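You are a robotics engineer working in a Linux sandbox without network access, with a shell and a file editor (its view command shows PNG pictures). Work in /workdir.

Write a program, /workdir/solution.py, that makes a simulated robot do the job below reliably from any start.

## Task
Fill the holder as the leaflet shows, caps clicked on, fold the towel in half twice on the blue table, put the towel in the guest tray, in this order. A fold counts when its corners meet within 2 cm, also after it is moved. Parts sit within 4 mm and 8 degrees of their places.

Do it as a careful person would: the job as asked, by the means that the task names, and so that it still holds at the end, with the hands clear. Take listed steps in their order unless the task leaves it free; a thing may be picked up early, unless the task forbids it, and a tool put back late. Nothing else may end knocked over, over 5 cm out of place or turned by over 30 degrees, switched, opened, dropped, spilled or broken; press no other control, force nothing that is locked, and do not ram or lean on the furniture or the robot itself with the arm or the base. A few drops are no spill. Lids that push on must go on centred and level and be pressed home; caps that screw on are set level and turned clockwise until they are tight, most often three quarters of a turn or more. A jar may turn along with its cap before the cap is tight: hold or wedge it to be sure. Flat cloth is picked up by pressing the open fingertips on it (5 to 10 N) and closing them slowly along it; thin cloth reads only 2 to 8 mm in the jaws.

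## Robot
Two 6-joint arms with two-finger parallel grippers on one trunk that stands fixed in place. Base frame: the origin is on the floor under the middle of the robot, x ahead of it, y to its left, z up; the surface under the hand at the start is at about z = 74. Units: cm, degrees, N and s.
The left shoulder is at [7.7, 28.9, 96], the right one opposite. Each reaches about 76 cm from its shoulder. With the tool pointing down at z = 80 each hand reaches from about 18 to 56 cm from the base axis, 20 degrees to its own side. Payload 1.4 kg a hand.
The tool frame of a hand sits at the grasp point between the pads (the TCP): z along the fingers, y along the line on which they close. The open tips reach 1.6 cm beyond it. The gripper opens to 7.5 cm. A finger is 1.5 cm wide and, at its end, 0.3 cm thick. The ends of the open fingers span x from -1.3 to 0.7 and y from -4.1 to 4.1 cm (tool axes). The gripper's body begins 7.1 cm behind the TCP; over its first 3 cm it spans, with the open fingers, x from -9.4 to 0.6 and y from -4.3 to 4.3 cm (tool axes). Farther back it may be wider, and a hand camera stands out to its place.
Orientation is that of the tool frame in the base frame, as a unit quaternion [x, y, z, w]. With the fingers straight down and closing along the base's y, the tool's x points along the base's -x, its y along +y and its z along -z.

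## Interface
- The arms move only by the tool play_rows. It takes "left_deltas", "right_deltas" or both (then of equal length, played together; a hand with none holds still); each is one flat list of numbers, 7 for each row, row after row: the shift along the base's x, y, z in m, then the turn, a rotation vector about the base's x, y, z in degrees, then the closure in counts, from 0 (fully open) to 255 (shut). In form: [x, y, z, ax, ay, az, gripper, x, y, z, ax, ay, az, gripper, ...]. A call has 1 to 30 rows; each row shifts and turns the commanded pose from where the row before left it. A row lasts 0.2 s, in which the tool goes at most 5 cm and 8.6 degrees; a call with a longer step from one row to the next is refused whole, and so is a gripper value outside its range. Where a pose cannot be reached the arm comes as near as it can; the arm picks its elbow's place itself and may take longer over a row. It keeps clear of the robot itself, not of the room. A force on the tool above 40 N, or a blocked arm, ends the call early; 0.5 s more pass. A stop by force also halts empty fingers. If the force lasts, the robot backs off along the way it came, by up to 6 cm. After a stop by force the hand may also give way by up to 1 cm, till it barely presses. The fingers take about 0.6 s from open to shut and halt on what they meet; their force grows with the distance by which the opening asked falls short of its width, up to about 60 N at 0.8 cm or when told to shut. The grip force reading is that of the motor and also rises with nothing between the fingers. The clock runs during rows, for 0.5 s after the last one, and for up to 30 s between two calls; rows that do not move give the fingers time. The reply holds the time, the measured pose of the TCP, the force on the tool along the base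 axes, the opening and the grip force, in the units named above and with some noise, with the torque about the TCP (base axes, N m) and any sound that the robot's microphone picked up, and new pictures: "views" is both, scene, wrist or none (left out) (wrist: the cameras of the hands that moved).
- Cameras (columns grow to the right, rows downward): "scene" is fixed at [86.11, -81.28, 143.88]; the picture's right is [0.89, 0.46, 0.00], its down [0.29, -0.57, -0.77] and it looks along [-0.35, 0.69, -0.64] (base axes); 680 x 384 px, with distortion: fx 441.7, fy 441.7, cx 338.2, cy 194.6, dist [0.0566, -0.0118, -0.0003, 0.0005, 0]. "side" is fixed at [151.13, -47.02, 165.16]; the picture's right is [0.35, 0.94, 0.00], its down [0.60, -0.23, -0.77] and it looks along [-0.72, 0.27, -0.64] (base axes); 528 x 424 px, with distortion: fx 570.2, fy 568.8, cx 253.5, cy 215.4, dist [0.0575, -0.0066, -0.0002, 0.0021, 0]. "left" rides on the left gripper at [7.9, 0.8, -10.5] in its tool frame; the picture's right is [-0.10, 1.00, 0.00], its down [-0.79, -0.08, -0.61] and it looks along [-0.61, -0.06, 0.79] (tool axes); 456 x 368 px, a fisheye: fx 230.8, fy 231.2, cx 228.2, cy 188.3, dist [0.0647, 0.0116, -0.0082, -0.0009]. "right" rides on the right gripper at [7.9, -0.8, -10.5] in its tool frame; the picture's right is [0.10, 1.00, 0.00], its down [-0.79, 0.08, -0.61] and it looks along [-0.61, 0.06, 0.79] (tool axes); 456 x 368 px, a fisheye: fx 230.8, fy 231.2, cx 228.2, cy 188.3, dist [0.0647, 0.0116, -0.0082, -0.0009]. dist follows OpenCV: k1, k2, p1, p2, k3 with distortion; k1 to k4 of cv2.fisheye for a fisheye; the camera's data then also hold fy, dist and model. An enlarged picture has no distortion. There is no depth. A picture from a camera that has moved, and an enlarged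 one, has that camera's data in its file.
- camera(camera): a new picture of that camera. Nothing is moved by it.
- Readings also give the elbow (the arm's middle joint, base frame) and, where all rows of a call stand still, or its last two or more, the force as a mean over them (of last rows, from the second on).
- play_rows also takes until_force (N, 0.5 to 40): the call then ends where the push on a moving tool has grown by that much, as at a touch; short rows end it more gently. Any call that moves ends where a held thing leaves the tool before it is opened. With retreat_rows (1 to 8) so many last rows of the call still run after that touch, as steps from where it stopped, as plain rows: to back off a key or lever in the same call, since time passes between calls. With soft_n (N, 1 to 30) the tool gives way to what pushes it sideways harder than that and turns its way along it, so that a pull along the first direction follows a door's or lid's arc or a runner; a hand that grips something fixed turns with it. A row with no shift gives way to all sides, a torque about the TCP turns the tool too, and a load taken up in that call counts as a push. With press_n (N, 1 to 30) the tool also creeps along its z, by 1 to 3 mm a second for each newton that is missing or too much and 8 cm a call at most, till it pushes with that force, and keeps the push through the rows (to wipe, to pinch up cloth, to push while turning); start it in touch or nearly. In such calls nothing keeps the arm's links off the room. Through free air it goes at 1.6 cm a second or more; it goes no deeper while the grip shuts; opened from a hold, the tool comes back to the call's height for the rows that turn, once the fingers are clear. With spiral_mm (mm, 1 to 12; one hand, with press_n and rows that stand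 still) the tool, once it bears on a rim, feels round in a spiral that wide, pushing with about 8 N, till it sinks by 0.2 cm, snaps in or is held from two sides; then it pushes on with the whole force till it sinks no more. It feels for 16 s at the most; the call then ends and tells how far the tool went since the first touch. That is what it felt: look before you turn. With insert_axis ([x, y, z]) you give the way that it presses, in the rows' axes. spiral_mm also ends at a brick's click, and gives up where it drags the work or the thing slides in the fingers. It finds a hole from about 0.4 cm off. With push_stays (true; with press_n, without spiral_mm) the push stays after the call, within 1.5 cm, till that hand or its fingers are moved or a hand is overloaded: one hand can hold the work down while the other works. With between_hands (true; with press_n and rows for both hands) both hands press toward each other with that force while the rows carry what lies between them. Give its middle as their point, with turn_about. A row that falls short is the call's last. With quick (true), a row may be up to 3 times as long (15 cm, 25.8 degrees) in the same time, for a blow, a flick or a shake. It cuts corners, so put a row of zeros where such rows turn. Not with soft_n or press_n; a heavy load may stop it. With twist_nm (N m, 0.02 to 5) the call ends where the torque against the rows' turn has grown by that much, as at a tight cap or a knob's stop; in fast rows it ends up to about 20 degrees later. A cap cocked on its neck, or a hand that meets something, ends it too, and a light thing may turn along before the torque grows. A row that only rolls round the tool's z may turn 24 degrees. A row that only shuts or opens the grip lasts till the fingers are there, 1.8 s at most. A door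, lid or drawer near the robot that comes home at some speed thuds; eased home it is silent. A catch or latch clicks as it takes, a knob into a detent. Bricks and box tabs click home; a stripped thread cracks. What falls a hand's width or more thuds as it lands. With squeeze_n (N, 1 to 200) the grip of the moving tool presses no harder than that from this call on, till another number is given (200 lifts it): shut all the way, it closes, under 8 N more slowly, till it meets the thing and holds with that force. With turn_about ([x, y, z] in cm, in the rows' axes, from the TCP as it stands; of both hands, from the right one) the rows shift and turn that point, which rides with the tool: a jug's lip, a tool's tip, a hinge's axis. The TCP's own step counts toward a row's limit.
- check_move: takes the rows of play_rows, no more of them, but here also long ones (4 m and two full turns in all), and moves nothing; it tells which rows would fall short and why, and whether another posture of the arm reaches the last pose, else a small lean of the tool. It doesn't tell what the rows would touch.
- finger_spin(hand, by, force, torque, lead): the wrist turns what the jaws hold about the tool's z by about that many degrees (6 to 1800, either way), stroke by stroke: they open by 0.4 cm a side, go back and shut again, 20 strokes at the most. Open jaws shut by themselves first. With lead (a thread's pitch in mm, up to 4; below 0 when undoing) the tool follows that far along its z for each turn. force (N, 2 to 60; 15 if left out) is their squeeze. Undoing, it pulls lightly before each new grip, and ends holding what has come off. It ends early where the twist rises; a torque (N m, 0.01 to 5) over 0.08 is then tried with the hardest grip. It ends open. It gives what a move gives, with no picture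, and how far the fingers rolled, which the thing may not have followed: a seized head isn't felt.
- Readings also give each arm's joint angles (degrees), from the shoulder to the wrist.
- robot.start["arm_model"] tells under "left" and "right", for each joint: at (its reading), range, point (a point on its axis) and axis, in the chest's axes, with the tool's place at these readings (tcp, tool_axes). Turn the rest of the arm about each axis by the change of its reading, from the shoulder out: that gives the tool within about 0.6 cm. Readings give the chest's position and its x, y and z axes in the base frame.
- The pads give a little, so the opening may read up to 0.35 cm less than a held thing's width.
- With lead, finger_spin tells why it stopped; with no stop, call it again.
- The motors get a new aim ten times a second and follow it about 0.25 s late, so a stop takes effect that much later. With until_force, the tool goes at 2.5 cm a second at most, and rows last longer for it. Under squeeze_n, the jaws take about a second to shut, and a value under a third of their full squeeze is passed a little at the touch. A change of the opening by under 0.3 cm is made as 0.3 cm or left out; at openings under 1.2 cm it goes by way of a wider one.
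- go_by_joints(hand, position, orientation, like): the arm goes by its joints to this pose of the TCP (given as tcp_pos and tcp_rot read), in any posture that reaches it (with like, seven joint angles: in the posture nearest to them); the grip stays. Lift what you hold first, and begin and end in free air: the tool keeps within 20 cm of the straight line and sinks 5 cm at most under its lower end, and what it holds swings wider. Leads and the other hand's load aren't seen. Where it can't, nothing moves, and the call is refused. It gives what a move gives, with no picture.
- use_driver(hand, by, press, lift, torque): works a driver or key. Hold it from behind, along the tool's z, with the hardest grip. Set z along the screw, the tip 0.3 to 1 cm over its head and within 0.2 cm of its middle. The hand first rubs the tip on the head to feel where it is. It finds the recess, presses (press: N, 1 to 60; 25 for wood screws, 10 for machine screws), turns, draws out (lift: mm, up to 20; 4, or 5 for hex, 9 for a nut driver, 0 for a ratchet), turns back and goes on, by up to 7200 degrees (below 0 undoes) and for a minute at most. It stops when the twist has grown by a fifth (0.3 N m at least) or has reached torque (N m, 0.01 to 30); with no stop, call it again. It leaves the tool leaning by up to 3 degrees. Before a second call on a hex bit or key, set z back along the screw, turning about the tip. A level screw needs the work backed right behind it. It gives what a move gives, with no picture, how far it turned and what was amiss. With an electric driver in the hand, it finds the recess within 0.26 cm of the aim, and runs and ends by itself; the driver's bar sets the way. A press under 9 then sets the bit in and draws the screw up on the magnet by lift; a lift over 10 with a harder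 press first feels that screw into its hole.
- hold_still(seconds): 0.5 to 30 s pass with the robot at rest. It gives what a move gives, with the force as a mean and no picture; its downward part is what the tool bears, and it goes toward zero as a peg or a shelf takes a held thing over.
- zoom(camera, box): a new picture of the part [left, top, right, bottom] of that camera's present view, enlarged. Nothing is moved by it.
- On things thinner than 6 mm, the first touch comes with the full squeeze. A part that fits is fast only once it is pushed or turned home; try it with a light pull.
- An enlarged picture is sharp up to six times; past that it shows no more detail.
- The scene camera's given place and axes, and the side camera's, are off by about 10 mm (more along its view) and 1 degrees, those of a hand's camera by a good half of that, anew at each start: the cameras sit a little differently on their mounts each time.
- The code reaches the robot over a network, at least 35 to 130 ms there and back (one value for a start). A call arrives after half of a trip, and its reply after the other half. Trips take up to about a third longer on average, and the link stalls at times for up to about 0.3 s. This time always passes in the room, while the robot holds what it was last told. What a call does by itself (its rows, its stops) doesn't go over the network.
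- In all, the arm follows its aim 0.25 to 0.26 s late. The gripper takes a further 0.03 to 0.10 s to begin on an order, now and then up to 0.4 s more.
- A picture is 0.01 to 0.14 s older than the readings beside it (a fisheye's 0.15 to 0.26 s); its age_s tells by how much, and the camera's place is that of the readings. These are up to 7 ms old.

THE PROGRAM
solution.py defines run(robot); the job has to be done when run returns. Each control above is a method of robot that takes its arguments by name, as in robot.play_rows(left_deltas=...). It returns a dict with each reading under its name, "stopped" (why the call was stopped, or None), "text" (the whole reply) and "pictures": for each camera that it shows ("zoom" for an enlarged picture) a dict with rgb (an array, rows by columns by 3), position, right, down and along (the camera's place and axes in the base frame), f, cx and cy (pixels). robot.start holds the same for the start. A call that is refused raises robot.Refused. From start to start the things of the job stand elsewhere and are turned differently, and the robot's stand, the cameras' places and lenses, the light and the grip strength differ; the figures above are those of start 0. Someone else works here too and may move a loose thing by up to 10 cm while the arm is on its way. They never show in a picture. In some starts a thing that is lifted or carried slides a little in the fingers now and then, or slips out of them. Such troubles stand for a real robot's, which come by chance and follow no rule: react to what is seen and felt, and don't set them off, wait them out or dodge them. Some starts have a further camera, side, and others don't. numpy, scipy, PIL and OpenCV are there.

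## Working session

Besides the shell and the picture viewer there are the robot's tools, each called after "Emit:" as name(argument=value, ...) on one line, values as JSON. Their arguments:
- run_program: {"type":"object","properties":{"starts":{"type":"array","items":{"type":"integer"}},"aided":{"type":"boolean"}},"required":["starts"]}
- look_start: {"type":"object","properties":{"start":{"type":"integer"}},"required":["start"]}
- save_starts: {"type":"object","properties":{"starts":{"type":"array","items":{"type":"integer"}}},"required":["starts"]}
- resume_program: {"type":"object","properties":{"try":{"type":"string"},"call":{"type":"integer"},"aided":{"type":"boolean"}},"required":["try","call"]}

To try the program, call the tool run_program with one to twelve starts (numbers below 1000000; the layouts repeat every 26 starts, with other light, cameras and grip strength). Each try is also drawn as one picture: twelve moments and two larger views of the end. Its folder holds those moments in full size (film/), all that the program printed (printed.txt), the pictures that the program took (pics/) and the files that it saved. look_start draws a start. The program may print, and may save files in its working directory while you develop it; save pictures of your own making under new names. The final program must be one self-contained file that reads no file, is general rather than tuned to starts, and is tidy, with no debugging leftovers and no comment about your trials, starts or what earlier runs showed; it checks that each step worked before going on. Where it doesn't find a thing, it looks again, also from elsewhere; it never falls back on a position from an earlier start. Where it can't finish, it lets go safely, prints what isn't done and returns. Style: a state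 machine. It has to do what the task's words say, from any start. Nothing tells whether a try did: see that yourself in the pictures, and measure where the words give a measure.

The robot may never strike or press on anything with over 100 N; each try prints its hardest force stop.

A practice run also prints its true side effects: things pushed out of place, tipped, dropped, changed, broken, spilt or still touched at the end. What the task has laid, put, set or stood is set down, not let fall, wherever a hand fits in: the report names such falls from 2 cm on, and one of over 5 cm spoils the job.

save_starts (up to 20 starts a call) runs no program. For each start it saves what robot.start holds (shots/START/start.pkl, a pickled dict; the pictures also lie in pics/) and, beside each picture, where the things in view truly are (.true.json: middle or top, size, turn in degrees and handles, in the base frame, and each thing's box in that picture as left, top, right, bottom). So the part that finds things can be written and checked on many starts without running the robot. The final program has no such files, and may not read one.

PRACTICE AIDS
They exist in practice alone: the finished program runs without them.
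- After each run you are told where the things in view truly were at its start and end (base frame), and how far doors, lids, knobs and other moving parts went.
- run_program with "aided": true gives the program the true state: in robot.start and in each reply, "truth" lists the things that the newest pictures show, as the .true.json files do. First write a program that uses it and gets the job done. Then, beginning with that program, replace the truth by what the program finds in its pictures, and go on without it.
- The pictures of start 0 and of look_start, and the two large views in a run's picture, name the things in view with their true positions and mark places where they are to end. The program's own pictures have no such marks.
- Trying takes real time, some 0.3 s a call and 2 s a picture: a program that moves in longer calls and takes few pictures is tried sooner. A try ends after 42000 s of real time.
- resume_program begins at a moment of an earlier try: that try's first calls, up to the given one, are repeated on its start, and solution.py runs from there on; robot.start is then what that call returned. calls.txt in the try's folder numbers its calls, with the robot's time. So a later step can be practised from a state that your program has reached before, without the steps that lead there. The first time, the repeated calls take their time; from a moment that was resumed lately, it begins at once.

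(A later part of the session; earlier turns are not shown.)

```bash
cd /workdir && cat src/h_strokes.py
```

```text
# ---------------------------------------------------------------------------------------------
# Planning the ways of the towel
# ---------------------------------------------------------------------------------------------

NIP = np.array([0.2, 0.0, 1.6])
TILTS = np.arange(-25, 76, 7.5)
SWIVELS_ON_CLOTH = np.arange(-60, 61, 20)
LEANS = np.array([-20, -10, 0, 12, 24, 36, 48])
# Degrees by which the hand's stance may stray: while the cloth lies, bends, hangs from both hands and from one.
FIRM, EASY, FREE, LOOSE = 5, 20, 35, 60
SHAKING_HEIGHTS = (48, 43, 38)
DEAR = 10
ARM_LENGTH = 81


class EdgeGrip:
    """A pinch across an edge: one fingertip bears on the cloth, the other sweeps the hem up against it.

    The first rests so high over the table and drags the cloth for a share of the closing. The hand therefore leans more
    and more as it closes: by the degrees given at least, and further where the arm can. A good catch reads more than its bulk.
    """

    def __init__(self, layers, along, opening, lean, rest, press=5.0, drag=0.0, clear=1.0, floor=-0.3, rows=8, bulk=0.0):
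        self.layers, self.along, self.opening, self.lean, self.press, self.clear = layers, along, opening, lean, press, clear
        self.bulk, self.hem, self.gaps = bulk, opening - clear, np.linspace(opening, min(1 + 0.3 * layers, 1.6), rows)
        leans = np.degrees(np.arcsin(rest / (self.gaps + 0.3)))
        self.outer_finger = stroke(along, clear - (1 - drag) * (opening - self.gaps), floor, leans, 0)
        shut_at = drag * (opening - self.gaps[-1]) - self.hem
        self.start = np.array([[min(3.5, along + 2), -1, 10, leans[0], EASY], [along, shut_at, 0, self.lean, FIRM]])


def stroke(along, outward, height, lean, give):
    """A way for the fingertips in the axes of a corner."""
    return np.stack(np.broadcast_arrays(along, outward, height, lean, give), -1).astype(float)


def first_fold_strokes(grip):
    """Peeling the towel up, laying its lower half away from the robot, and bringing the upper half back.

    The lower edge must meet the table on a shallow slope, or it would roll under.
    """
    angles, radius = np.radians([90, 70, 55, 35, 20, 0]), 12.25 - grip.hem
    peel = stroke(0, -grip.hem - np.array([1, 4]), [6, 14], grip.lean, 10)
    lay = stroke(0, [4, 3, -0.5, -4, -6.5, -10.4, -13.5, -14.5], [27, 25.2, 24, 23, 22, 18.5, 15.5, 12.5], grip.lean, 10)
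    arc = stroke(0, radius * np.cos(angles) - 12.25, 1.7 + 0.9 * radius * np.sin(angles), grip.lean, [10] * 5 + [FIRM])
    return np.r_[grip.start, peel], np.r_[lay, arc]


def second_fold_stroke(grip):
    """The pinch, an arc to the strip's other end, and the way out from under the hem."""
    angles, radius = np.radians(np.arange(18, 181, 18)), LONG / 2 - grip.hem - 1.0
    shares = (1 - np.cos(angles)) / 2
    arc = stroke(grip.along, -grip.hem - 2 * radius * shares, 2.8 * shares + 0.8 * radius * np.sin(angles),
                 np.linspace(grip.lean, 5, 10), [EASY] * 9 + [15])
    return np.r_[grip.start, arc, arc[-1:] + (0, -2.5, 3.5, 0, 0)]


def stack_lifting_stroke(grip):
    """The stack is held close by its corners, which keeps them together, so it hangs askew."""
    return np.r_[grip.start, stroke(grip.along + np.array([0, 0.6, 1.7, 3.4]), -grip.hem - np.array([0, 3, 8, 12]),
                                    [5, 11, 18, 25], grip.lean, [10, 15, EASY, EASY])]


def stack_laying_stroke(run_up):
    """Laying the stack down with the crease first. With a run-up shorter than itself it lies less smoothly."""
    rest = np.array([1, 0.955, 0.85, 0.715, 0.57, 0.36, 0.17, 0])
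    return stroke(STACK_GRIP.along + np.minimum(6.4 * rest, 5.6), -2 - run_up * rest, [25.5, 21.5, 19.5, 17, 14, 9.5, 5.2, 1.3],
                  np.linspace(35, 40, 8), [EASY] + [8] * 6 + [FIRM])


SHEET_GRIP = EdgeGrip(layers=1, along=2.0, opening=4.2, lean=15, rest=0.43)
HEM_GRIP = EdgeGrip(layers=1, along=0.0, opening=3.5, lean=15, rest=0.43)
STRIP_GRIP = EdgeGrip(layers=2, along=6.5, opening=5.0, lean=22, rest=0.8, drag=0.65)
STACK_GRIP = EdgeGrip(layers=4, along=2.9, opening=6.5, lean=26, rest=1.2, press=12.0, drag=0.6, rows=15, bulk=0.6)
# With both fingertips lightly on the cloth, only its top layer comes along.
TOP_GRIP = EdgeGrip(layers=0, along=2.0, opening=3.2, lean=0, rest=0.0, press=2.0, clear=-1.5, floor=-0.8)
PEEL, FIRST_FOLD = first_fold_strokes(HEM_GRIP)
SECOND_FOLD = second_fold_stroke(STRIP_GRIP)
LIFT_STACK = stack_lifting_stroke(STACK_GRIP)
# Where the stack hangs before it is laid down, in the axes of the corner to be.
HANGING_STACK = grid([0, 8, 16], [-24.5, -20], [8, 16])


def effort(arm, poses, opening):
    """How awkward poses are for an arm: without end where they are out of reach or something is in the way."""
    angles, slack = arm.reach(poses)
    cost, near = np.full(slack.shape, np.inf), slack > 1
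    centres, radii = arm.balls(angles[near], opening)
    over_table = np.where(radii > 1.3, centres[..., 2] - TABLE_Z - 1.5, 9)
    room = (np.minimum(arm.scene.gap(centres, hollow=True, margin=0.7), over_table) - radii) * np.where(radii < 0.7, 2.5, 1)
    room = np.minimum(room.min(-1), arm.body_room(angles[near], opening))
    cost[near] = np.where(room > 0.3, 8 / np.minimum(slack[near], 16) + 1 / np.clip(room, 0.3, 3), np.inf)
    return cost


class Course:
    """An arm's way through frames for its fingertips, priced for each stance (tilt) of the hand.

    At each frame the hand may tilt and swivel from that stance by about the degrees given, and lean more or less.
    """

    def __init__(self, arm, frames, give, opening, swivels=(0,), leans=(0,)):
        stances, choices = grid([0], TILTS), grid(swivels, TILTS, leans)
        holds = turn(0, -choices[:, 2]) @ tool_pose(0 * UP, *choices[:, :2].T) @ shift(-NIP)
        self.options = frames[..., None, :, :] @ holds
        straying = (norm(stances[:, None] - choices[:, :2]) / np.reshape(give, (-1, 1, 1))) ** 2
        leaning = (choices[:, 2] / np.where(place(frames)[..., 2:] > TABLE_Z + 1, 30, 3)) ** 2
        cost = (effort(arm, self.options, opening) + leaning)[..., None, :] + straying
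        self.picks, cost = cost.argmin(-1), cost.min(-1)
        self.costs = cost.mean(-2) + 0.3 * cost.max(-2) + abs(TILTS - 10) / 40
        self.arm, self.cost = arm, self.costs.min(-1)

    @classmethod
    def along(cls, arm, opening, *parts, **freedom):
        """The course for strokes, each given with its corner."""
        frames = np.concatenate([corner.frames(rows) for corner, rows in parts], -3)
        return cls(arm, frames, np.concatenate([rows[:, 4] for _, rows in parts]), opening, **freedom)

    def poses(self, stance=None):
        stance = self.costs.argmin() if stance is None else stance
        if np.isinf(self.costs[stance]):
            raise Trouble(f'the {self.arm.hand} arm has no way with the towel')
        return self.options[np.arange(len(self.options)), self.picks[:, stance]]


def hem_course(arm, facing, *parts, leans=LEANS):
    """The course of a hand that holds the long edge beside a corner; each stroke is given with its corner."""
    course = Course.along(arm, HEM_GRIP.opening, *[(corner.hem(facing), rows) for corner, rows in parts], leans=facing * leans)
    course.facing = facing
    return course


def hanging_course(arm, facing, frames, give=FREE, pinches=np.empty((0, 4, 4)), opening=3.0):
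    """A course on which the towel hangs from a hand that faces left (1), right (-1) or about ahead (0)."""
    freedom = dict(leans=facing * LEANS) if facing else dict(swivels=SWIVELS_ON_CLOTH)
    gives = [FIRM, 10, EASY][:len(pinches)] + [EASY if facing else give] * len(frames)
    course = Course(arm, np.r_[pinches, frames @ turn(2, 90 * facing) @ turn(0, -12 * facing)], gives, opening, **freedom)
    course.facing = facing
    return course


def cheapest(courses):
    return min(courses, key=lambda course: course.cost)


def apart(courses):
    """The least distance between the two arms along their courses."""
    (left, left_radii), (right, right_radii) = (course.arm.balls(course.arm.reach(course.poses())[0], 3.5) for course in courses)
    return (norm(left[:, :, None] - right[:, None]) - left_radii[:, None] - right_radii).min()


def feasible(courses, dearest=DEAR):
    return all(course.cost < dearest for course in courses) and apart(courses) > 2


def room_round(scene, frames, length, depth):
    cloth = carry(frames, grid(np.linspace(0, depth, 6), np.linspace(-0.5, 0.5, 13) * length, [1]))
    return np.minimum(scene.gap(cloth), scene.inset(cloth) - 1.5).min(-1)


def sites(scene, length, depth):
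    """Free rectangles on the table, as the middles of their near sides, and the room round them."""
    along, inset, yaw = grid(np.arange(-33, 25, 3), np.arange(4, 17, 1.5), [-16, -8, 0, 8, 16]).T
    along = along + carry(inverse(scene.table), place(scene.holder))[0]
    frames = scene.table @ shift(np.c_[along, inset, 0 * yaw]) @ turn(2, 90 + yaw)
    room = room_round(scene, frames, length, depth)
    return frames[room > 1.5], room[room > 1.5]


class Berth:
    """An arm's best way of laying a stack in the tray, for each stance; off the middle or a little askew if need be."""

    def __init__(self, arm, side):
        end, skew, aside, along, cut = grid([0, 180], np.arange(-24, 25, 8), np.arange(-3.6, 3.7, 1.2),
                                            [-1.2, 0, 1.2, 2.4], [0, 1.5, 3, 4.5, 7]).T
        frames = (arm.scene.tray @ turn(2, end) @ shift(np.c_[aside, side * along, 0 * end]) @ turn(2, skew)
                  @ shift([-SHORT / 4, side * LONG / 4, 0]))
        hanging = carry(frames, HANGING_STACK * (1, side, 1))
        brushing = -np.minimum(body_gap(hanging), arm.scene.gap(hanging)).min(1, initial=0)
        prices = 0.6 * (abs(skew) / 6 + abs(aside)) ** 2 + 0.3 * along ** 2 + 0.4 * cut ** 2 + 4 * brushing
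        self.costs, self.ways = np.full(len(TILTS), np.inf), {}
        for index in np.argsort(prices):
            if prices[index] > self.costs.min():
                break
            corner, rows = Corner(frames[index], side), stack_laying_stroke(20 - cut[index])
            if norm(place(corner.frames(rows)) - arm.linkage.base).max() < ARM_LENGTH:
                course = Course.along(arm, 4, (corner, rows), leans=side * LEANS)
                self.ways.update(dict.fromkeys(np.flatnonzero(course.costs + prices[index] < self.costs), (course, corner)))
                self.costs = np.minimum(self.costs, course.costs + prices[index])

    def plan(self, stance):
        """The hand's poses in the stance nearest to this one, and where the stack's corners will lie."""
        if not self.ways:
            raise Trouble('the tray is out of reach')
        stance = np.argmin(self.costs + abs(TILTS - TILTS[stance]))
        course, corner = self.ways[stance]
        return course.poses(stance), corner


def swing_to(arm, goal):
    """The way to a pose on which the hanging stack keeps off the bottles and the robot, by a bow if need be."""
    shares, ways = np.linspace(0, 1, 13)[1:, None], []
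    for delay, inward, lift in grid([1, 3], [-6, 0, 6, 12], [0, 4, 8]):
        angles = arm.angles + (arm.reach(goal)[0] - arm.angles) * shares ** (1, delay, delay, delay, 1, 1)
        poses = arm.drift @ arm.calibration.true_links(arm.hand, angles)[:, 6]
        poses = shift((lift * UP - inward * level(arm.heading_to(place(poses)))) * np.sin(np.pi * shares)) @ poses
        hem = place(poses @ shift(NIP))[:, None] + np.r_[4.5 * CIRCLE, 9 * CIRCLE] - (LONG / 2 + 1) * UP
        bottles = box_gap(arm.scene.holder, (-13, -1.7, -20), (13, 1.7, CEILING - TABLE_Z), hem)
        room = np.minimum(bottles, body_gap(hem) + 2).min(1).clip(-9, 2.5)
        ways.append((effort(arm, poses, 1.5).clip(0, 50).max() + (delay + abs(inward) + lift) / 12 - room.sum(), poses))
    return min(ways, key=lambda way: way[0])[1]


def hem_costs(arms, edges, rows, leans=LEANS[2::2]):
    """What a stroke costs both arms from the ends of each of these long edges."""
    return sum(np.min([hem_course(arm, facing, (corner, rows), leans=leans).cost for facing in (1, -1)], 0)
               for arm, corner in zip(arms, Corner.pair(edges)))


def folding_site(arms):
    """Where the strip's open side should lie so that all that follows is in reach, and the side of its flap."""
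    frames, room = sites(arms[0].scene, LONG + 2, SHORT / 2 + 0.5)
    first = 12 / np.minimum(room, 6) + hem_costs(arms, frames, FIRST_FOLD[[-1]])
    near = first < first.min() + DEAR
    frames, first = frames[near], 12 / np.minimum(room[near], 6) + hem_costs(arms, frames[near], FIRST_FOLD[[0, 7, -1]])
    frames, first = frames[np.isfinite(first)], first[np.isfinite(first)]
    ends, plans = Corner.pair(frames), []
    for flap, end in (ends, ends[::-1]):
        berths = {arm: Berth(arm, end.side).costs for arm in arms}
        carries = [(Course.along(arm, STACK_GRIP.opening, (end, LIFT_STACK[[1, -1]])).costs + berth).min(-1)
                   for arm, berth in berths.items() if np.isfinite(berth).any()]
        cost = first + np.min(carries, 0, initial=np.inf)
        for index in np.argsort(cost)[:min(40, np.isfinite(cost).sum())]:
            flips = (Corner(flap.pose[index] @ shift([(0, 0, 0), (-2, 0, 0)]), flap.side), SECOND_FOLD[1::2])
            second = np.min([Course.along(arm, STRIP_GRIP.opening, flips).cost for arm in arms], 0).clip(0, (np.inf, DEAR)).mean()
            plans.append((cost[index] + second, index, flap.side))
    cost, index, side = min(plans, default=(np.inf, 0, 0))
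    if np.isinf(cost):
        raise Trouble('there is no place to fold the towel')
    return frames[index], side


def spreading_stroke(hang, depth, run_up):
    """Laying a towel that hangs so far from two hands away from the robot; a long run-up keeps its lower edge flat."""
    heights = np.r_[hang + np.array([3, 1.2, -1.6, -4.5]), np.linspace(hang - 8, 2.5, 4)]
    ahead = np.r_[-run_up, 1 - run_up, 5.2 - run_up / 2, 9.3, hang - heights[4:] + (5.3, 5.5, 4.2, 2.5)]
    return stroke(np.minimum(ahead, depth - 2), 0, heights, 0, FREE)


def spreading_site(arms):
    """The place where the towel can be laid out deepest with its near corners easy to pinch, and that depth."""
    scene, (frames, _) = arms[0].scene, sites(arms[0].scene, LONG + 4, 16)
    pinches = sum(hem_costs(arms, frames @ shift(stray), PEEL[:2], LEANS[2:3]) for stray in ((-2, 1, 0), (3, -1, 0))) / 2
    near = pinches < pinches.min() + DEAR
    frames, pinches, plans = frames[near], pinches[near], []
    for depth in (26, 24, 22, 19, 16):
        room = room_round(scene, frames, LONG + 4, depth)
        for index in np.flatnonzero(room > 1.5):
            plans.append((pinches[index] + 6 / min(room[index], 4) - depth / 2.5, index, depth))
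    for _, index, depth in sorted(plans):
        strokes = [corner.frames(spreading_stroke(SHORT - 1.5, depth, 4)) for corner in Corner.pair(frames[index], LONG - 2)]
        if feasible([hanging_course(arm, 0, way) for arm, way in zip(arms, strokes)], DEAR / 2):
            return frames[index], depth
    raise Trouble('there is no place to spread the towel')


def plan_fold(arms, footprint, tips, site, least):
    """Both arms' courses for the first fold and the corners they start from, if a long edge lies flat."""
    for pair in permutations([tip for tip in tips if tip.flat and tip.corner.score > least], 2):
        left, right = corners = [tip.corner for tip in pair]
        in_line = max(left.points_to(right.point), right.points_to(left.point)) < 30
        if left.side > right.side and in_line and footprint.promise(*pair) > 2:
            courses = [cheapest(hem_course(arm, facing, (corner, PEEL), (end, FIRST_FOLD)) for facing in (1, -1))
                       for arm, corner, end in zip(arms, corners, Corner.pair(site))]
            if feasible(courses):
                return courses, corners
    return None


def course_from(arm, tip, frames, give, other=None, top=None):
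    """The easiest course that begins with a pinch at a tip of the towel and goes on through these frames.

    The towel hangs smoothest from a pinch across the edge that leads to the other hand's tip.
    Given the height of the top layer, the hand takes only that.
    """
    def side_for(heading):
        return 1 if wrap(heading - azimuth(frames[0, :3, 0])) > 0 else -1

    def way(grip, nip, outward, price):
        side = side_for(outward)
        return grip, Corner(flat_pose(*nip[:2], outward - 90 * side) @ shift([-grip.along, side * grip.hem, 0]), side), 0, price

    corner = tip.corner
    ways = [way(TOP_GRIP if top else STRIP_GRIP, tip.point - 4 * level(tip.outward), tip.outward + swing, 2 + abs(swing) / 25)
            for swing in (0, -25, 25, -50, 50)]
    if tip.flat and not top:
        ways.append(way(SHEET_GRIP, place(corner.frames(SHEET_GRIP.start)[1]), corner.heading + 90 * corner.side, 1.5))
    if tip.flat and other and corner.points_to(other.point) < 20:
        ways += [(HEM_GRIP, hem, side_for(hem.heading), -1) for hem in map(corner.hem, (1, -1))]
    courses = []
    for grip, hem, facing, price in ways:
        hem = Corner(raised(hem.pose, top or 0), hem.side)
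        pinches = raised(hem.frames(grip.start)[1], np.array([0, 4, 10.5]))
        course = hanging_course(arm, facing, frames, give, pinches, grip.opening + 2)
        fingers = place(hem.frames(stroke(grip.along, np.linspace(-grip.hem, grip.clear, 6), 0, 0, 0)))
        astride_rim = abs(arm.scene.within_tray(fingers)).min() < 1.5
        course.grip, course.hem, course.cost = grip, hem, course.cost + price + DEAR * astride_rim
        courses.append(course)
    return cheapest(courses)


def plan_spread(arms, tips, site):
    """Both arms' courses from a pinch at two tips of the towel to where it hangs over the site."""
    tips = sorted(tips, key=lambda tip: -tip.point @ site[:3, 1])
    middles = raised(between(edge_between(*tips), site @ shift([-1.5, 0, 0]), [0.1, 0.3, 0.55, 0.8, 1]),
                     np.array([17, 23, 27, 29, 29]))
    ends = Corner.pair(middles, norm(tips[0].point - tips[1].point) - 8)
    courses = [course_from(arm, tip, end.pose, FREE, other) for arm, tip, other, end in zip(arms, tips, tips[::-1], ends)]
    return courses if feasible(courses) else None


def plan_laying(holds, site, depth, span):
    """Courses that lay the hanging towel out: from lower down, less deep, to one side or more steeply if need be.

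    The ends of a diagonal are pinched again afterward, so they are kept well off the far things.
    """
    hang = np.clip(LONG * SHORT / (span + 3) - 1.5, 22, 33)
    depth = min(depth, 20) if span > LONG + 1 else depth
    changes = grid([0, 2, 5], [0, 4, 8, 12], [0, 3, -3, 7, -7], [0, 3, 6])
    for lower, shorter, aside, steeper in changes[np.argsort(abs(changes) @ (2, 1, 0.7, 0.6))]:
        way = spreading_stroke(hang - lower, depth - shorter, 7.5 - steeper)
        courses = [hanging_course(hold.arm, hold.facing, end.frames(way))
                   for hold, end in zip(holds, Corner.pair(site @ shift([0, aside, 0]), span))]
        if feasible(courses):
            return courses
    raise Trouble('there is no room to lay the towel out')


def shaking_lane(scene, site, depth):
    """The ends of a free line across the middle of the spreading site."""
    lanes = carry(site @ shift(grid([min(depth, 22) / 2], [0, 3, -3, 6, -6, 9, -9], [0])), [(0, 24, 0), (0, -24, 0)])
    return lanes[scene.gap(lanes + UP).min(1).clip(0, 6).argmax()]


def halves(lane):
    return np.linspace(*lane, 5)[[[0, 2], [1, 3], [2, 4]]]


def shaking_frames(arm, nip, lanes, height):
    """Ways from a pinch up to where the towel hangs free, and down a slope that lays it out in a lane."""
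    shares = np.array([(0.1, 0.1, 0.45), (0.3, 0.3, 0.68), (0.65, 0.65, 0.88), (1, 1, 1)])
    for lane in lanes:
        for start, end in (lane, lane[::-1]):
            points = np.r_[nip + (start + height * UP - nip) * shares, np.linspace(start + height * UP, end + 2 * UP, 7)[1:]]
            yield shift(points) @ turn(2, arm.heading_to(points))


def plan_shake(arms, tips, lanes, top=None):
    """The easiest course that hangs the towel from one of its tips, the first if it can be, and lays it in a lane."""
    for tip in tips:
        for height in SHAKING_HEIGHTS:
            course = cheapest(course_from(arm, tip, frames, LOOSE, top=top) for arm in arms
                              for frames in shaking_frames(arm, tip.point - 3 * level(tip.outward), lanes, height))
            if course.cost < DEAR:
                return course
    return None


def plan_rescue(arms, lane):
    """The easiest course on which one of the hands that still hold the towel lays it in a lane, or in a part of it."""
    for lanes, height in product(([lane], halves(lane)), SHAKING_HEIGHTS):
        course = cheapest(hanging_course(arm, 0, frames, LOOSE) for arm in arms
                          for frames in shaking_frames(arm, nip_of(arm), lanes, height))
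        if course.cost < DEAR:
            return course
    return None
```

```bash
cd /workdir && cat src/j_job.py; cat x8.py; cat rp.py; cat dev.py | head -120
```

```text
# ---------------------------------------------------------------------------------------------
# The state machine
# ---------------------------------------------------------------------------------------------

MOST_UNFOLDINGS = 50
MOST_TRIES = 4


class Job:
    def __init__(self, robot):
        self.link = Link(robot)
        self.scene, self.arms = unknown_scene(self.link)
        self.way = self.missing = None
        self.troubles = self.searches = self.picks = self.folds = self.refolds = self.tries = 0
        self.towel = self.tips = self.top = self.ends = self.open_side = self.laid_at = None
        self.spread_site = self.fold_site = self.lane = None
        self.unfoldings, self.let_go_at = [], []
        self.surveyed = self.shifted = False
        self.chance = np.random.default_rng(0)

    def survey(self):
        """Maps the table with all cameras and calibrates the arms on it."""
        scene, arms = self.scene, self.arms = unknown_scene(self.link)
        views = []
        for camera in self.link.fixed_cameras:
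            views.append(scene.view(camera, self.link.picture(camera)))
            scene.observe(views[-1])
        views += [arm.look() for arm in arms]
        for ahead in grid([45], [0, 25, -25], [TABLE_Z]):
            views += look_with_either(arms, ahead, 0.3) if scene.holder_mark is None else []
        if scene.holder_mark is None:
            raise Trouble('the holder is not to be seen')
        scene.find_fixtures(views)
        for arm in arms[::-1]:
            arm.other.park()
            holder = place(scene.holder)
            things = np.mean([scene.foot(thing) for thing in scene.things if thing.support > 0.45] or [holder], 0)
            targets = [things, holder] if arm.hand == 'left' else [holder, carry(scene.holder, [20, -12, 0])]
            views += filter(None, (look_at(arm, target) for target in (targets + [(things + holder) / 2]) * 2))
        scene.find_fixtures(views)
        if scene.table is None or scene.tray is None or len(scene.last_known) > 2:
            raise Trouble('the pictures give no clear map of the table')
        self.surveyed = True
        return 'choose'

    def target(self, kind):
        """Where a thing of this kind goes next, and the bottle that a cap would go on."""
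        if kind != CAP:
            return self.scene.hole(kind), None
        bottle = next(bottle for bottle in map(self.scene.seated, BOTTLES[3::-1]) if not bottle.capped)
        return self.scene.foot(bottle) + CAP_SEAT * UP, bottle

    def choose(self):
        """Bottles first, then caps; the far end of the holder before the near one."""
        scene = self.scene
        wanted = [kind for kind in BOTTLES[::-1] if not scene.seated(kind)]
        if not wanted and all(scene.seated(kind).capped for kind in BOTTLES[:4]):
            return 'inspect'
        self.missing = next((kind for kind in wanted or [CAP] if not scene.loose(kind)), None)
        if self.missing is not None:
            return 'search'
        ways = [plan_carry(self.arms, thing, *self.target(kind)) for kind in wanted or [CAP] for thing in scene.loose(kind)]
        ways = [way for way in ways if way]
        if not ways:
            raise Trouble('there is no way to grip the things that are left')
        self.way = min(ways, key=lambda way: way.cost - 6 * way.thing.kind + 5 * way.thing.failures)
        return 'pick' if self.picks < 60 else 'give_up'

    def search(self):
        self.searches += 1
        target = self.scene.place_to_search(self.missing)
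        if (target is None or self.searches > 10) and self.missing == CAP and not self.shifted:
            return 'shift_towel'
        if target is None or self.searches > 50:
            return 'give_up'
        look_with_either(self.arms, target, 0.3)
        return 'choose'

    def pick(self):
        self.picks += 1
        self.way.thing.failures += 1
        pick_up(self.way)
        return 'put'

    def put(self):
        if not self.way.final:
            set_down(self.way)
        elif self.way.thing.kind == CAP:
            press_cap(self.way, self.target(CAP)[1])
        else:
            seat_bottle(self.way)
        return 'choose'

    def recover(self):
        """After trouble: find out what the hands still hold, get clear of the work and look."""
        self.lay_towel_down()
        self.unfoldings.append('setback')
        for arm in self.arms:
            if arm.load and arm.gap < width_of(arm.load.kind) - 0.9:
                self.scene.lose(arm.load, load_foot(arm))
                arm.load = None
            if arm.load and self.way.snapped:
                self.target(CAP)[1].capped = True
                let_go(arm)
            arm.rise()
            if arm.load:
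                return 'replan'
        return 'survey' if not self.surveyed else 'choose' if self.scene.sought else 'view_towel'

    def lay_towel_down(self):
        """A towel that is left hanging might slide off the table, so one hand lays it out as after a shake."""
        holding = [arm for arm in self.arms if holds_cloth(arm)]
        hangs = self.lane is not None and any(nip_of(arm)[2] > TABLE_Z + 14 for arm in holding)
        course = plan_rescue(holding, self.lane) if hangs else None
        if course:
            course.arm.other.grip(4.2, 3)
            course.arm.other.park()
            sweep({course.arm: course.poses()})
            release([course.arm])
            self.laid_at, self.tries = self.lane.mean(0), MOST_TRIES
        elif any(map(pinching, self.arms)):
            put_down(list(filter(pinching, self.arms)))

    def replan(self):
        """The hand still holds its load: it tries once more, then sets the thing down to grip it anew."""
        way, arm = self.way, self.way.arm
        check_load(arm)
        target, bottle = self.target(arm.load.kind)
        held = {(arm, way.slant): (0, way.pick)}
        again = cheapest_carry(way.thing, held, target, grasp_options([arm], arm.load.kind, target, 1.0, [bottle]), True)
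        if again is None or way.setbacks:
            again = relay([arm], way.thing, held) or relay([arm], way.thing, held, None, 90) or again
        if again is None:
            raise Trouble(f'there is no place for the {NAMES[arm.load.kind]}')
        self.way, again.setbacks = again, way.setbacks + 1
        return 'put'

    def look_at_towel(self):
        scene = self.scene
        around = self.towel.middle if self.towel else scene.heap.mean(0) if len(scene.heap) else spot_towel(self.arms)
        around, self.laid_at = at_height(around, TABLE_Z) if self.laid_at is None else self.laid_at, None
        self.towel = survey_towel(self.arms, around, 2 ** self.folds)
        return self.towel

    def best_tips(self):
        """The towel's tips, those first that are most like corners; chance keeps a vain try from repeating."""
        return sorted(self.tips, key=lambda tip: self.chance.normal(0, 0.1) + 0.5 * self.just_held(tip)
                      - tip.likeness - norm(tip.point - self.towel.middle) / 25)

    def just_held(self, tip):
        return any(norm((tip.point - nip)[:2]) < 8 for nip in self.let_go_at)

    @property
    def stuck(self):
        """Whether the last two tries have both ended in a setback."""
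        return self.unfoldings[-3:].count('setback') > 1

    def shift_towel(self):
        """A cap that is nowhere to be seen may lie under the towel."""
        scene, towel = self.scene, self.look_at_towel()
        self.tips = towel.tips()
        lanes = carry(sites(scene, 28, 16)[0], [(8, 9, 0), (8, -9, 0)])
        lanes = lanes[np.argsort(abs(norm(lanes.mean(1) - towel.middle) - 30) + abs(scene.inset(lanes) - 19).max(1))[:3]]
        course = plan_shake(self.arms, self.best_tips(), lanes)
        if course is None:
            raise Trouble('no tip of the towel is within reach')
        shake_out(course, towel)
        self.shifted, self.laid_at = True, lanes[0].mean(0)
        scene.find_heap(self.look_at_towel().views + fixed_views(self.link, scene))
        scene.search_anew(CAP, towel.middle)
        return 'choose'

    def inspect(self):
        """Looks whether the holder is filled as it should be; from then on only the towel and the tray matter."""
        scene = self.scene
        views = [view for kind in (ORANGE, PINK) for view in look_with_either(self.arms, scene.hole(kind) + 4 * UP, 0.5)]
        for bottle in map(scene.seated, BOTTLES):
            if scene.absent(views, bottle):
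                scene.lose(bottle, scene.foot(bottle))
                return 'choose'
        scene.things, scene.sought = [thing for thing in scene.things if thing.seated], ()
        self.troubles, self.unfoldings = 0, []
        look_at_tray(self.arms)
        return 'view_towel'

    def view_towel(self):
        """Judges from the towel's outline how far the folding has got. An untidy towel is opened and folded again."""
        towel = self.look_at_towel()
        if self.scene.tray_moved(towel.views) or self.fold_site is None:
            self.spread_site, self.fold_site = spreading_site(self.arms), folding_site(self.arms)
            self.lane = shaking_lane(self.scene, *self.spread_site)
        self.tips, self.top = towel.tips(), None
        if self.folds:
            near_side, depth, length, least_depth = towel.box(self.open_side)
            self.ends = Corner.pair(near_side, length)[::self.fold_site[1]]
            in_tray = self.scene.within_tray(towel.points).min() > -2
            leeway = 1.5 + in_tray + 0.3 * self.refolds
            neat = (least_depth > SHORT / 2 - 0.8 * leeway and depth < FOLDED_DEPTH + 0.7 * in_tray + leeway
                    and self.tries < MOST_TRIES)
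            if neat and self.folds == 2 and abs(length - LONG / 2 - 0.5) < leeway:
                return 'finish' if in_tray else 'stow'
            if neat and abs(length - LONG - 1) < leeway:
                self.folds = 1
                return 'fold_across'
            self.refolds += 1
            self.top = LAYER * np.clip(round(LONG * SHORT / towel.area), 2, 4) + TRAY_FLOOR * in_tray
        self.folds = self.tries = 0
        if len(self.unfoldings) >= MOST_UNFOLDINGS:
            return 'give_up'
        return 'shake_out' if self.top else 'fold_lengthwise'

    def shake_out(self):
        """A towel that is folded, or that has stayed doubled through an earlier shake, is taken by its top layer."""
        top = self.top or 2 * LAYER * (self.unfoldings.count('shake') % 2)
        tips = self.best_tips()
        course = plan_shake(self.arms, tips, [self.lane], top) or plan_shake(self.arms, tips, halves(self.lane), top)
        if course is None and self.unfoldings[-3:] == ['setback'] * 3:
            return 'give_up'
        if course is None:
            raise Trouble('no tip of the towel is within reach')
        self.unfoldings.append('shake')
        self.let_go_at = [place(course.poses()[0])]
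        shake_out(course, self.towel)
        self.laid_at, self.let_go_at = self.lane.mean(0), []
        return 'view_towel'

    def spread_out(self):
        """Lifts the towel by two tips that lie far apart; those that hung lowest the last time are the surest."""
        site, depth = self.spread_site
        least = 0.1 if self.unfoldings[-1:] == ['shake'] else 0.65
        pairs = [pair for pair in combinations(self.tips, 2) if norm(pair[0].point - pair[1].point) > SHORT + 3
                 and self.towel.promise(*pair) > (2 if all(map(self.just_held, pair)) else least)]
        uphill = site[:3, 0] * 0.03 * (self.unfoldings[-1:] != ['shake'])
        pairs.sort(key=lambda pair: (pair[0].point + pair[1].point) @ uphill - self.towel.promise(*pair)
                   + self.chance.normal(0, 0.05))
        plans = (plan_spread(self.arms, pair, site) for pair in pairs)
        courses = next(filter(None, plans), None) if 'shake' in self.unfoldings[-5:] and not self.stuck else None
        if courses is None:
            return 'shake_out'
        self.unfoldings.append('spread')
        self.let_go_at = [place(course.poses()[0]) for course in courses]
        spread_out(courses, self.towel, site, depth)
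        self.let_go_at = [nip_of(arm) for arm in self.arms]
        self.laid_at = carry(site, [depth / 2, 0, 0])
        return 'view_towel'

    def fold_lengthwise(self):
        site, flap_side = self.fold_site
        worth_trying = self.towel.area > 0.45 * LONG * SHORT and self.unfoldings[-3:] != ['fold'] * 3 and not self.stuck
        least = 0.85 - 0.01 * len(self.unfoldings)
        plan = plan_fold(self.arms, self.towel, self.best_tips(), site, least) if worth_trying else None
        if plan is None:
            return 'spread_out'
        self.unfoldings.append('fold')
        edge = fold_lengthwise(*plan, site, flap_side, least + 0.1)
        if edge is None:
            lay_out(plan[0], *self.spread_site)
            self.let_go_at = [nip_of(arm) for arm in self.arms]
            self.laid_at = carry(self.spread_site[0], [SHORT / 2, 0, 0])
        else:
            self.folds, self.open_side, self.laid_at = 1, azimuth(edge[:3, 0]), carry(edge, [SHORT / 4, 0, 0])
        return 'view_towel'

    def fold_across(self):
        self.tries += 1
        fold_across(self.arms, *self.ends)
        self.tries = 0
        self.folds, self.laid_at = 2, carry(self.ends[1].pose, [SHORT / 4, -self.ends[1].side * LONG / 4, 0])
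        return 'view_towel'

    def stow(self):
        corner = self.ends[1]
        self.tries += 1
        look_at_tray(self.arms)
        arm, stance = take_stack(self.arms, corner)
        self.open_side = lay_stack(arm, corner.side, stance)
        self.tries, self.laid_at = 0, place(self.scene.tray) + 0.8 * UP
        return 'view_towel'

    def finish(self):
        self.withdraw()
        print('Done: the holder is filled and the folded towel lies in the tray.')

    def give_up(self):
        self.withdraw()
        for kind in BOTTLES:
            bottle = self.scene.seated(kind)
            if bottle is None:
                print(f'Not done: the {NAMES[kind]} is not in the holder.')
            if kind != PURPLE and not (bottle and bottle.capped):
                print(f'Not done: the {NAMES[kind]} has no cap on.')
        print('Not done: the towel does not lie neatly folded in the tray.')

    def withdraw(self):
        """Sets down what the hands still hold and takes them away from the work."""
        for arm in self.arms:
            try:
                if arm.load or pinching(arm):
                    put_down([arm])
                arm.park()
            except Trouble as trouble:
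                print(f'The {arm.hand} arm stays where it is: {trouble}.')

    STATES = ('survey', 'choose', 'search', 'pick', 'put', 'recover', 'replan', 'shift_towel', 'inspect', 'view_towel',
              'shake_out', 'spread_out', 'fold_lengthwise', 'fold_across', 'stow', 'finish', 'give_up')

    def work(self, state):
        """Runs the states, each of which names the next one."""
< truncated lines 309-310 >
...          try:
                state = getattr(self, state)()
            except Trouble as trouble:
                print(f'Setback in {state}: {trouble}.')
                self.troubles += 1
                state = 'recover' if self.troubles < (10 if self.scene.sought else 25) else 'give_up'


def run(robot):
    Job(robot).work('survey')
V=dict(edge='end',along=5.0,op=7.4,lean=26,rest=1.2,press=12.,drag=.6,clear=1.,down=40,h=1.3,open=4.,sq=200,tray=0,tilt=None,run=.85,hang=35)
class BlindPinch(Pinch):
    def aim(self): pass
def shot(job,c,half,tag):
    cam=job.link.fixed_cameras[0]; v=_TR[cam]=_TR.get(cam) or View(job.link.picture(cam))
    px=v.project(c); s=half*v.scale(c); box=np.clip(np.r_[px-s,px+s],0,np.r_[v.size,v.size])
    cv2.imwrite('z%04d_%s.png'%(ncall(),tag),job.link.call('zoom',camera=cam,box=[int(b) for b in box])['pictures']['zoom']['rgb'][...,::-1])
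def spy(arm,c,half,tag):
    v=View(arm.link.picture(arm.hand)); px=v.project(c); s=half*v.scale(c); box=np.clip(np.r_[px-s,px+s],0,np.r_[v.size,v.size])
    if min(box[2:]-box[:2])>15: cv2.imwrite('z%04d_%s.png'%(ncall(),tag),arm.link.call('zoom',camera=arm.hand,box=[int(b) for b in box])['pictures']['zoom']['rgb'][...,::-1])
def offsets(tag,K,o):
    q=carry(inverse(K.pose),TC()[o])*(1,K.side,1)
    print(tag,'%.1f/%.1f'%(norm((q-np.roll(q,1,0))[:,:2]).max(),norm((q-np.roll(q,2,0))[:,:2]).max()),'a',q[0].round(1),'bcd',*(q[1:]-q[0]*(1,1,0)).round(1))
def main(robot):
    job,state=resumed(robot); arms=job.arms
    lines=open('/workdir/variants.txt').read().strip().split('\n'); mine=[l for l in lines if l.startswith(str(_START))][0]; lines.remove(mine)
    open('/workdir/variants.txt','w').write('\n'.join(lines)+'\n')
    V.update(eval('dict(%s)'%mine[4:])); print(mine); exec(V.get('code',''),globals())
    K=job.ends[1]; s=K.side; shot(job,carry(K.pose,[6,-s*6,0]),12,'before'); o=np.argsort(TC()[:,2]); K=Corner(flat_pose(*TC()[o[0],:2],K.heading),s); offsets('0',K,o)
    global STACK_GRIP,LIFT_STACK,LAY_STACK,release,take_hold
    STACK_GRIP=EdgeGrip(4,V['along'],V['op'],V['lean'],V['rest'],V['press'],V['drag'],V['clear'],V.get('floor',-.3),15)
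    LIFT_STACK,LAY_STACK=carry_strokes(STACK_GRIP); exec(V.get('post',''),globals())
    th,rl,G=take_hold,release,{}
    def take_hold(p):
        th(p); print(p.arm.hand,'gap',p.arm.gap,'nip',(carry(inverse(K.pose),nip_of(p.arm))*(1,s,1)).round(1)); offsets('p',K,o)
    def release(arms,op):
        arm=arms[0]; C=G['C']=_sys._getframe(1).f_locals['corner']; P=_sys._getframe(1).f_locals['poses']
        shot(job,place(job.scene.tray),15,'laid'); offsets('l',C,o)
        if 'rel' in V:
            at=lambda r:C.frames(LAY_STACK[-1:]+(*r[:4],0))[0]@inverse(C.frames(LAY_STACK[-1:])[0])@P[-1]
            R=np.r_[[[0,0,0,0,0]],V['rel']]; R=np.concatenate([np.linspace(a,b,6)[1:] for a,b in zip(R[:-1],R[1:])])
            r=arm.link.play({arm:arm.rows(np.concatenate([[arm.command],arm.linkage.tool(arm.aim_for(np.array([at(r) for r in R])))]),R[:,4])})
            if r['stopped']: print(r['stopped'][:70])
            arm.rise(1.5)
        else: rl(arms,V['open'])
        shot(job,place(job.scene.tray),15,'free'); offsets('F',C,o)
    arm,st=take_stack(arms,job.ends[1]); print('tilt',TILTS[st]); lay_stack(arm,s,st)
    arm.look(); arm.park()
def keep(*a): pass
def carry_strokes(grip):
    aside = V.get('skew',1.6) * (6.7 - grip.along)
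    lift = stroke(grip.along + aside * np.array([0, 0.1, 0.3, 0.6]), -grip.hem - np.array([0, 3, 8, 12]), [5, 11, 18, 25],
                  grip.lean, [10, 15, EASY, EASY])
    left = np.array([1, 0.955, 0.85, 0.715, 0.57, 0.36, 0.17, 0])
    lay = stroke(grip.along + aside * np.minimum(1.15 * left, 1), -V.get('end',2) - V.get('runup',20) * left, [25.5, 21.5, 19.5, 17, 14, 9.5, 5.2, 1.3],
                 np.linspace(V['hang'], V['down'], 8), [EASY] + [8] * 6 + [FIRM])
    return np.r_[grip.start, lift], lay
"""offline replay helpers"""
import pickle,glob,os,sys
import core
from core import *
import lay
np.set_printoptions(precision=2,suppress=True,linewidth=200,legacy='1.25')
class Un(pickle.Unpickler):
    def find_class(self,m,n): return getattr(core,n) if hasattr(core,n) and 'numpy' not in m and m!='builtins' else super().find_class(m,n)
def snap(run,n): return Un(open(f'runs/{run}/snap/{n:03d}.pkl','rb')).load()[0]
def calls(run):
    C=pickle.load(open(f'runs/{run}/calls.pkl','rb'))
    n0=int(open(f'runs/{run}/log.txt').read().split('call ')[1].split()[0])
    return {n0+i+1:c for i,c in enumerate(C)}
def picture(run,C,n):
    (cam,p),=C[n][2]['pictures'].items(); p=dict(p); p['rgb']=cv2.imread(f'runs/{run}/my/{n:03d}_{cam}.png')[...,::-1].copy(); return cam,p
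def start(run):
    f=f'runs/{run}/start.pkl'
    return pickle.load(open(f,'rb')) if os.path.exists(f) else lay.start(int(run.split('start')[1]))
class Fake:
    class Refused(Exception): pass
    def __init__(s,run): s.start=start(run)
def draw(view,pts,col=(255,0,0),img=None,z=2):
    if img is None: img=cv2.resize(np.clip(view.image,0,255).astype(np.uint8),None,fx=z,fy=z,interpolation=cv2.INTER_CUBIC)
    for p in view.project(np.reshape(pts,(-1,3))):
        if np.isfinite(p).all() and abs(p).max()<5000: cv2.circle(img,tuple(np.round((p+.5)*z-.5).astype(int).tolist()),1,col,-1)
    return img
def show(imgs,cols=3,f='v/a.png'):
    h=max(i.shape[0] for i in imgs); w=max(i.shape[1] for i in imgs); rows=-(-len(imgs)//cols)
    M=np.zeros((rows*h,min(cols,len(imgs))*w,3),np.uint8)
    for k,i in enumerate(imgs): M[k//cols*h:k//cols*h+i.shape[0],k%cols*w:k%cols*w+i.shape[1]]=i
    cv2.imwrite(f,M[...,::-1])
COL=np.array([(0,200,0),(255,128,0),(0,0,255),(255,100,170),(150,60,220),(255,255,255),(70,100,140),(230,200,30),(120,70,30),(150,150,150),(0,0,0),(60,0,0)],np.uint8)
def survey_views(run,job,last=30):
    S=start(run); C=calls(run); cal=job.scene.calibration; cnt={}; out=[]
    for cam,p in list(S['pictures'].items())+[picture(run,C,n) for n in C if n<=last and C[n][0]=='camera']:
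        v=View(p,job.scene.blues.get(cam)); v.camera=cam; v.shot=cnt[cam]=cnt.get(cam,-1)+1; cal.aim(v); out.append(v)
    return out
def top(v,c,z,r=24,cell=.2):
    ax=np.arange(-r,r,cell); P=grid(ax+c[0],ax+c[1],[z]).reshape(len(ax),len(ax),3)[::-1,::-1]
    return v.sample(v.image,v.project(P)).astype(np.uint8).copy(),COL[v.label_at(P)]
Job.left=property(lambda j:j.arms[0],lambda j,v:0); Job.right=property(lambda j:j.arms[1],lambda j,v:0)
def _take_in(a,p):
    a.link.picture=lambda c:p
    try: return Arm.look(a)
    finally: del a.link.picture
Arm.take_in=_take_in
# ---- development instrumentation only ----
import pickle as _pk, time as _tm, sys as _sys, os as _os, traceback as _tb, types as _ty, glob as _gl
np.set_printoptions(precision=2,suppress=True,linewidth=200,legacy='1.25')
_LOG=open('log.txt','w'); _T0=_tm.time(); _TR={'all':[],'n0':0}; _CALLS=[]
def L(*a):
    print(*a,file=_LOG); _LOG.flush()
def ncall(): return _TR['n0']+len(_CALLS)
_call=Link.call
def _logged(self,control,**k):
    r=_call(self,control,**k); _CALLS.append((control,k,{a:({c:{x:y for x,y in d.items() if x!='rgb'} for c,d in b.items()} if a=='pictures' else b) for a,b in r.items()}))
    if r.get('truth'): _TR['all']=r['truth']
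    n=ncall(); fn=[f.name for f in _tb.extract_stack()[-9:-1] if f.name not in('play','run','_logged','_logged2','<module>','g','<genexpr>','<listcomp>','work','w_')][-3:]
    if control=='play_rows':
        o={a:b for a,b in k.items() if 'deltas' not in a}; hs=[h for h in HANDS if h+'_deltas' in k]
        extra=[l[:90] for l in r['text'].split('\n') if any(w in l for w in('heard','short'))]
        L(n,'t%.0f'%r['time_s'],'>'.join(fn),len(k[hs[0]+'_deltas'])//7,o or '',*['%s %s F%s gap %s/%s'%(h[0],np.array(r[h+'_tcp_pos']),np.array(r[h+'_wrist_force']),r[h+'_finger_gap'],r[h+'_finger_force']) for h in hs],(r['stopped'] or '')[:75],*extra)
    else: L(n,control,*k.values(),'>'.join(fn))
    for c,p in (r.get('pictures') or {}).items():
        if p.get('rgb') is not None:
            _os.makedirs('my',exist_ok=True); cv2.imwrite('my/%03d_%s.png'%(n,c),p['rgb'][...,::-1])
    return r
Link.call=_logged
def truth(name): return [t for t in _TR['all'] if name in t['name']]
def near(p,d=3.5): return [(t['name'][-12:],t['centre'],t['tilt']) for t in _TR['all'] if 'centre' in t and norm(np.array(t['centre'])-p)<d and 'tilt' in t]
def after(owner,name,note):
    f=getattr(owner,name) if owner else globals()[name]
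    def w_(*a,**k):
        r=f(*a,**k); L('     ',name,*note(r,*a)); return r
    if owner: setattr(owner,name,w_)
    else: globals()[name]=w_
after(Arm,'approach',lambda r,arm,goal,*a:(difference(goal,arm.pose),))
after(None,'check_load',lambda q,arm:(place(arm.grasp),'foot',place(arm.pose@arm.grasp),near(place(arm.pose))))
def _snap(job,state):
    _sys.modules[__name__]=m=_ty.ModuleType(__name__); m.__dict__.update(globals())
    rb,job.link.robot=job.link.robot,None; pics=job.link.readings.pop('pictures',None)
    _os.makedirs('snap',exist_ok=True)
    for h,l in job.scene.calibration.lights.items():
        if len(l)>=12: l[:]=[None]*12
    try: _pk.dump((job,state,ncall()),open('snap/%03d.pkl'%ncall(),'wb'))
    except Exception as e: L('snap failed',repr(e))
    job.link.robot=rb
    if pics is not None: job.link.readings['pictures']=pics
class _Un(_pk.Unpickler):
    def find_class(self,m,n): return globals()[n] if n in globals() and 'numpy' not in m and m!='builtins' else super().find_class(m,n)
def resumed(robot):
    robot.start.setdefault('pictures',{})
    p=[l for l in open('/workdir/resume.txt').read().split() if l.split('/')[0].split('_')[1]==_os.getcwd().split('/')[-1].split('_')[1]][-1]
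    p,_,at=p.partition(':'); job,state,n=_Un(open('/workdir/runs/'+p,'rb')).load(); _TR['n0']=int(at or n)
    job.link.robot=robot; job.link.readings.update(robot.start); _TR['all']=robot.start.get('truth') or []
    fresh=Job(robot); job.troubles=0; job.surveyed=True; job.link.fixed_cameras=[c for c in('side','scene') if c in job.scene.blues]
    for old,new in ((job,fresh),(job.scene,fresh.scene),(job.link,fresh.link),*zip(job.arms,fresh.arms)):
        for k,v in vars(new).items(): old.__dict__.setdefault(k,v)
    for a in job.arms if at else (): a.command,a.closure,a.lag,a.drift=a.read_pose,255*(1-min(a.gap,7.5)/7.5),np.zeros(6),np.eye(4)
    return job,state
def _note(job,name,r):
    w=getattr(job,'way',None)
    if name.startswith('choose') and r=='pick': L('   way',NAMES[w.thing.kind],w.arm.hand,'slant',w.slant,w.pick,w.put,'cost %.1f'%w.cost,'final',w.final,'at',job.scene.foot(w.thing),'to',w.target)
    if name in('survey','search'): L('   things',[(t.kind,job.scene.foot(t)[:2].round(1).tolist(),round(t.support,1)) for t in job.scene.things])
def _wrap(name):
    f=getattr(Job,name)
    def g(self):
        if _tm.time()-_T0>_CAP and name in('spread_out','search'): raise RuntimeError('time cap')
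        L('==',name,'call',ncall(),'real %.0f'%(_tm.time()-_T0)); _snap(self,name)
        try: r=f(self)
        except Trouble as e: L('   TROUBLE',e); raise
        _note(self,name,r); return r
    setattr(Job,name,g)
for _n in getattr(Job,'STATES',('survey','choose_bottle','choose_cap','pick','put')): _wrap(_n)
def main(robot):
    job,state=resumed(robot) if robot.start.get('time_s',1)>0 else (Job(robot),'survey')
    job.work(state)
def run(robot):
    _pk.dump(dict(robot.start),open('start.pkl','wb'))
    try: main(robot)
    except Exception: L(_tb.format_exc()); print(_tb.format_exc().splitlines()[-1])
    finally: _pk.dump(_CALLS,open('calls.pkl','wb'))
for _k,_v in dict(votes=0,checks=0).items(): setattr(Thing,_k,_v)
# towel logging
def TC(): return np.array(_TR.get('towel',{'own_corners':np.zeros((4,3))})['own_corners'])
_logged0=Link.call
def _logged2(self,control,**k):
    r=_logged0(self,control,**k)
    if truth('towel'): _TR['towel']=truth('towel')[0]
    return r
Link.call=_logged2
def tell(tag):
    c=TC(); D=lambda i,j:round(norm((c[i]-c[j])[:2]),1); L('  ##',tag,c.tolist(),'open',_TR.get('towel',{}).get('lies_open'),'d03,12',D(0,3),D(1,2),'01,23',D(0,1),D(2,3),'02,13',D(0,2),D(1,3))
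def which(p):
    d=norm((TC()-p)[:,:2]); return 'c%d:%.1f'%(d.argmin(),d.min())
def local(corner,d=5): 
    c=carry(inverse(corner.pose),TC())*(1,corner.side,1); return {i:x.round(1).tolist() for i,x in enumerate(c) if norm(x[:2])<d}
def draw_towel(job):
    f=job.towel; c=f.middle; k=.16; ax=np.arange(-28,28,k); P=grid(ax+c[0],ax+c[1],[f.cells[0,0,2]]).reshape(len(ax),len(ax),3)[::-1,::-1]
    W=np.array([(v.label_at(P)<DARK)*norm(P-v.eye)**-12*1e20+1e-9 for v in f.views]); I=np.array([v.sample(v.image,v.project(P)) for v in f.views])
    im=((I*W[...,None]).sum(0)/W.sum(0)[...,None]).astype(np.uint8).copy(); px=lambda p:(int((28-p[1]+c[1])/k),int((28-p[0]+c[0])/k))
    for p in f.cells[f.mask&~ndimage.binary_erosion(f.mask)][::2]: cv2.circle(im,px(p),0,(0,255,0))
    for j,p in enumerate(TC()): cv2.circle(im,px(p),3,(255,0,0),-1); cv2.putText(im,str(j),px(p+[.6,-.6,0]),0,.5,(255,0,0),1)
    for t in job.tips if not job.folds else (): cv2.line(im,px(t.corner.point),px(carry(t.corner.pose,[0,-4*t.corner.side,0])),(0,255,255),2) if t.flat else cv2.line(im,px(t.point),px(t.point+4*t.likeness*level(t.outward)),(255,255,255),2)
    cv2.putText(im,'%s:%d %s'%(_os.getcwd().split('start')[-1],ncall(),job.unfoldings[-1:]),(3,340),0,.55,(255,255,0),2); cv2.imwrite('t%03d.png'%ncall(),im[...,::-1])
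_note0=_note
def _note(job,name,r):
    _note0(job,name,r)
    if name=='view_towel':
        f=job.towel; tell('view area %.0f views %d -> %s'%(f.area,len(f.views),r)); draw_towel(job)
        if job.open_side is not None and (job.folds or job.refolds>_TR.get('rf',0)): _TR['rf']=job.refolds; L('  ## box',np.round(f.box(job.open_side)[1:],1),'tray',round(job.scene.within_tray(f.points).min(),1))
        if not job.folds: L('  ## tips',[(which(t.point),round(t.corner.score,2),round(float(t.fill),2),round(t.striped,1)) for t in job.tips])
after(None,'stretch',lambda r,arms:('##',round(r,1),'z',TC()[:,2]))
def keep(name,c,v): _sys.modules[__name__].__dict__.update(globals()); _pk.dump((name,c,v,TC()),open('snap/look%03d.pkl'%ncall(),'wb'))
_look=Arm.look
def _look2(self): _TR['view']=v=_look(self); return v
Arm.look=_look2
after(None,'sight_corner',lambda r,arm,c,n,*a:('##',arm.hand,'score %.2f'%r.score,'moved',difference(c.pose,r.pose)[[0,1,5]].round(1),local(r),keep('sight%d'%n,r,_TR['view']) or ''))
_take_hold=take_hold
def take_hold(*P):
    n=ncall(); _take_hold(*P)
    for p in P:
        arm,h=p.arm,p.corner.hem(p.facing)
        L('      nip_hem ## op',p.grip.opening,arm.hand,'calls',ncall()-n,'gap',arm.gap,arm.reading('finger_force'),'stray',p.stray[:2].round(1),'nip',(carry(inverse(h.pose),nip_of(arm))*(1,h.side,1)).round(1),'tilt',round(np.degrees(np.arcsin(arm.pose[:3,2]@h.pose[:3,0]))),'side',h.side,local(h,8))
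after(None,'release',lambda r,arms,*a:(tell('released') or '',))
_fitted=Corner.fitted
```

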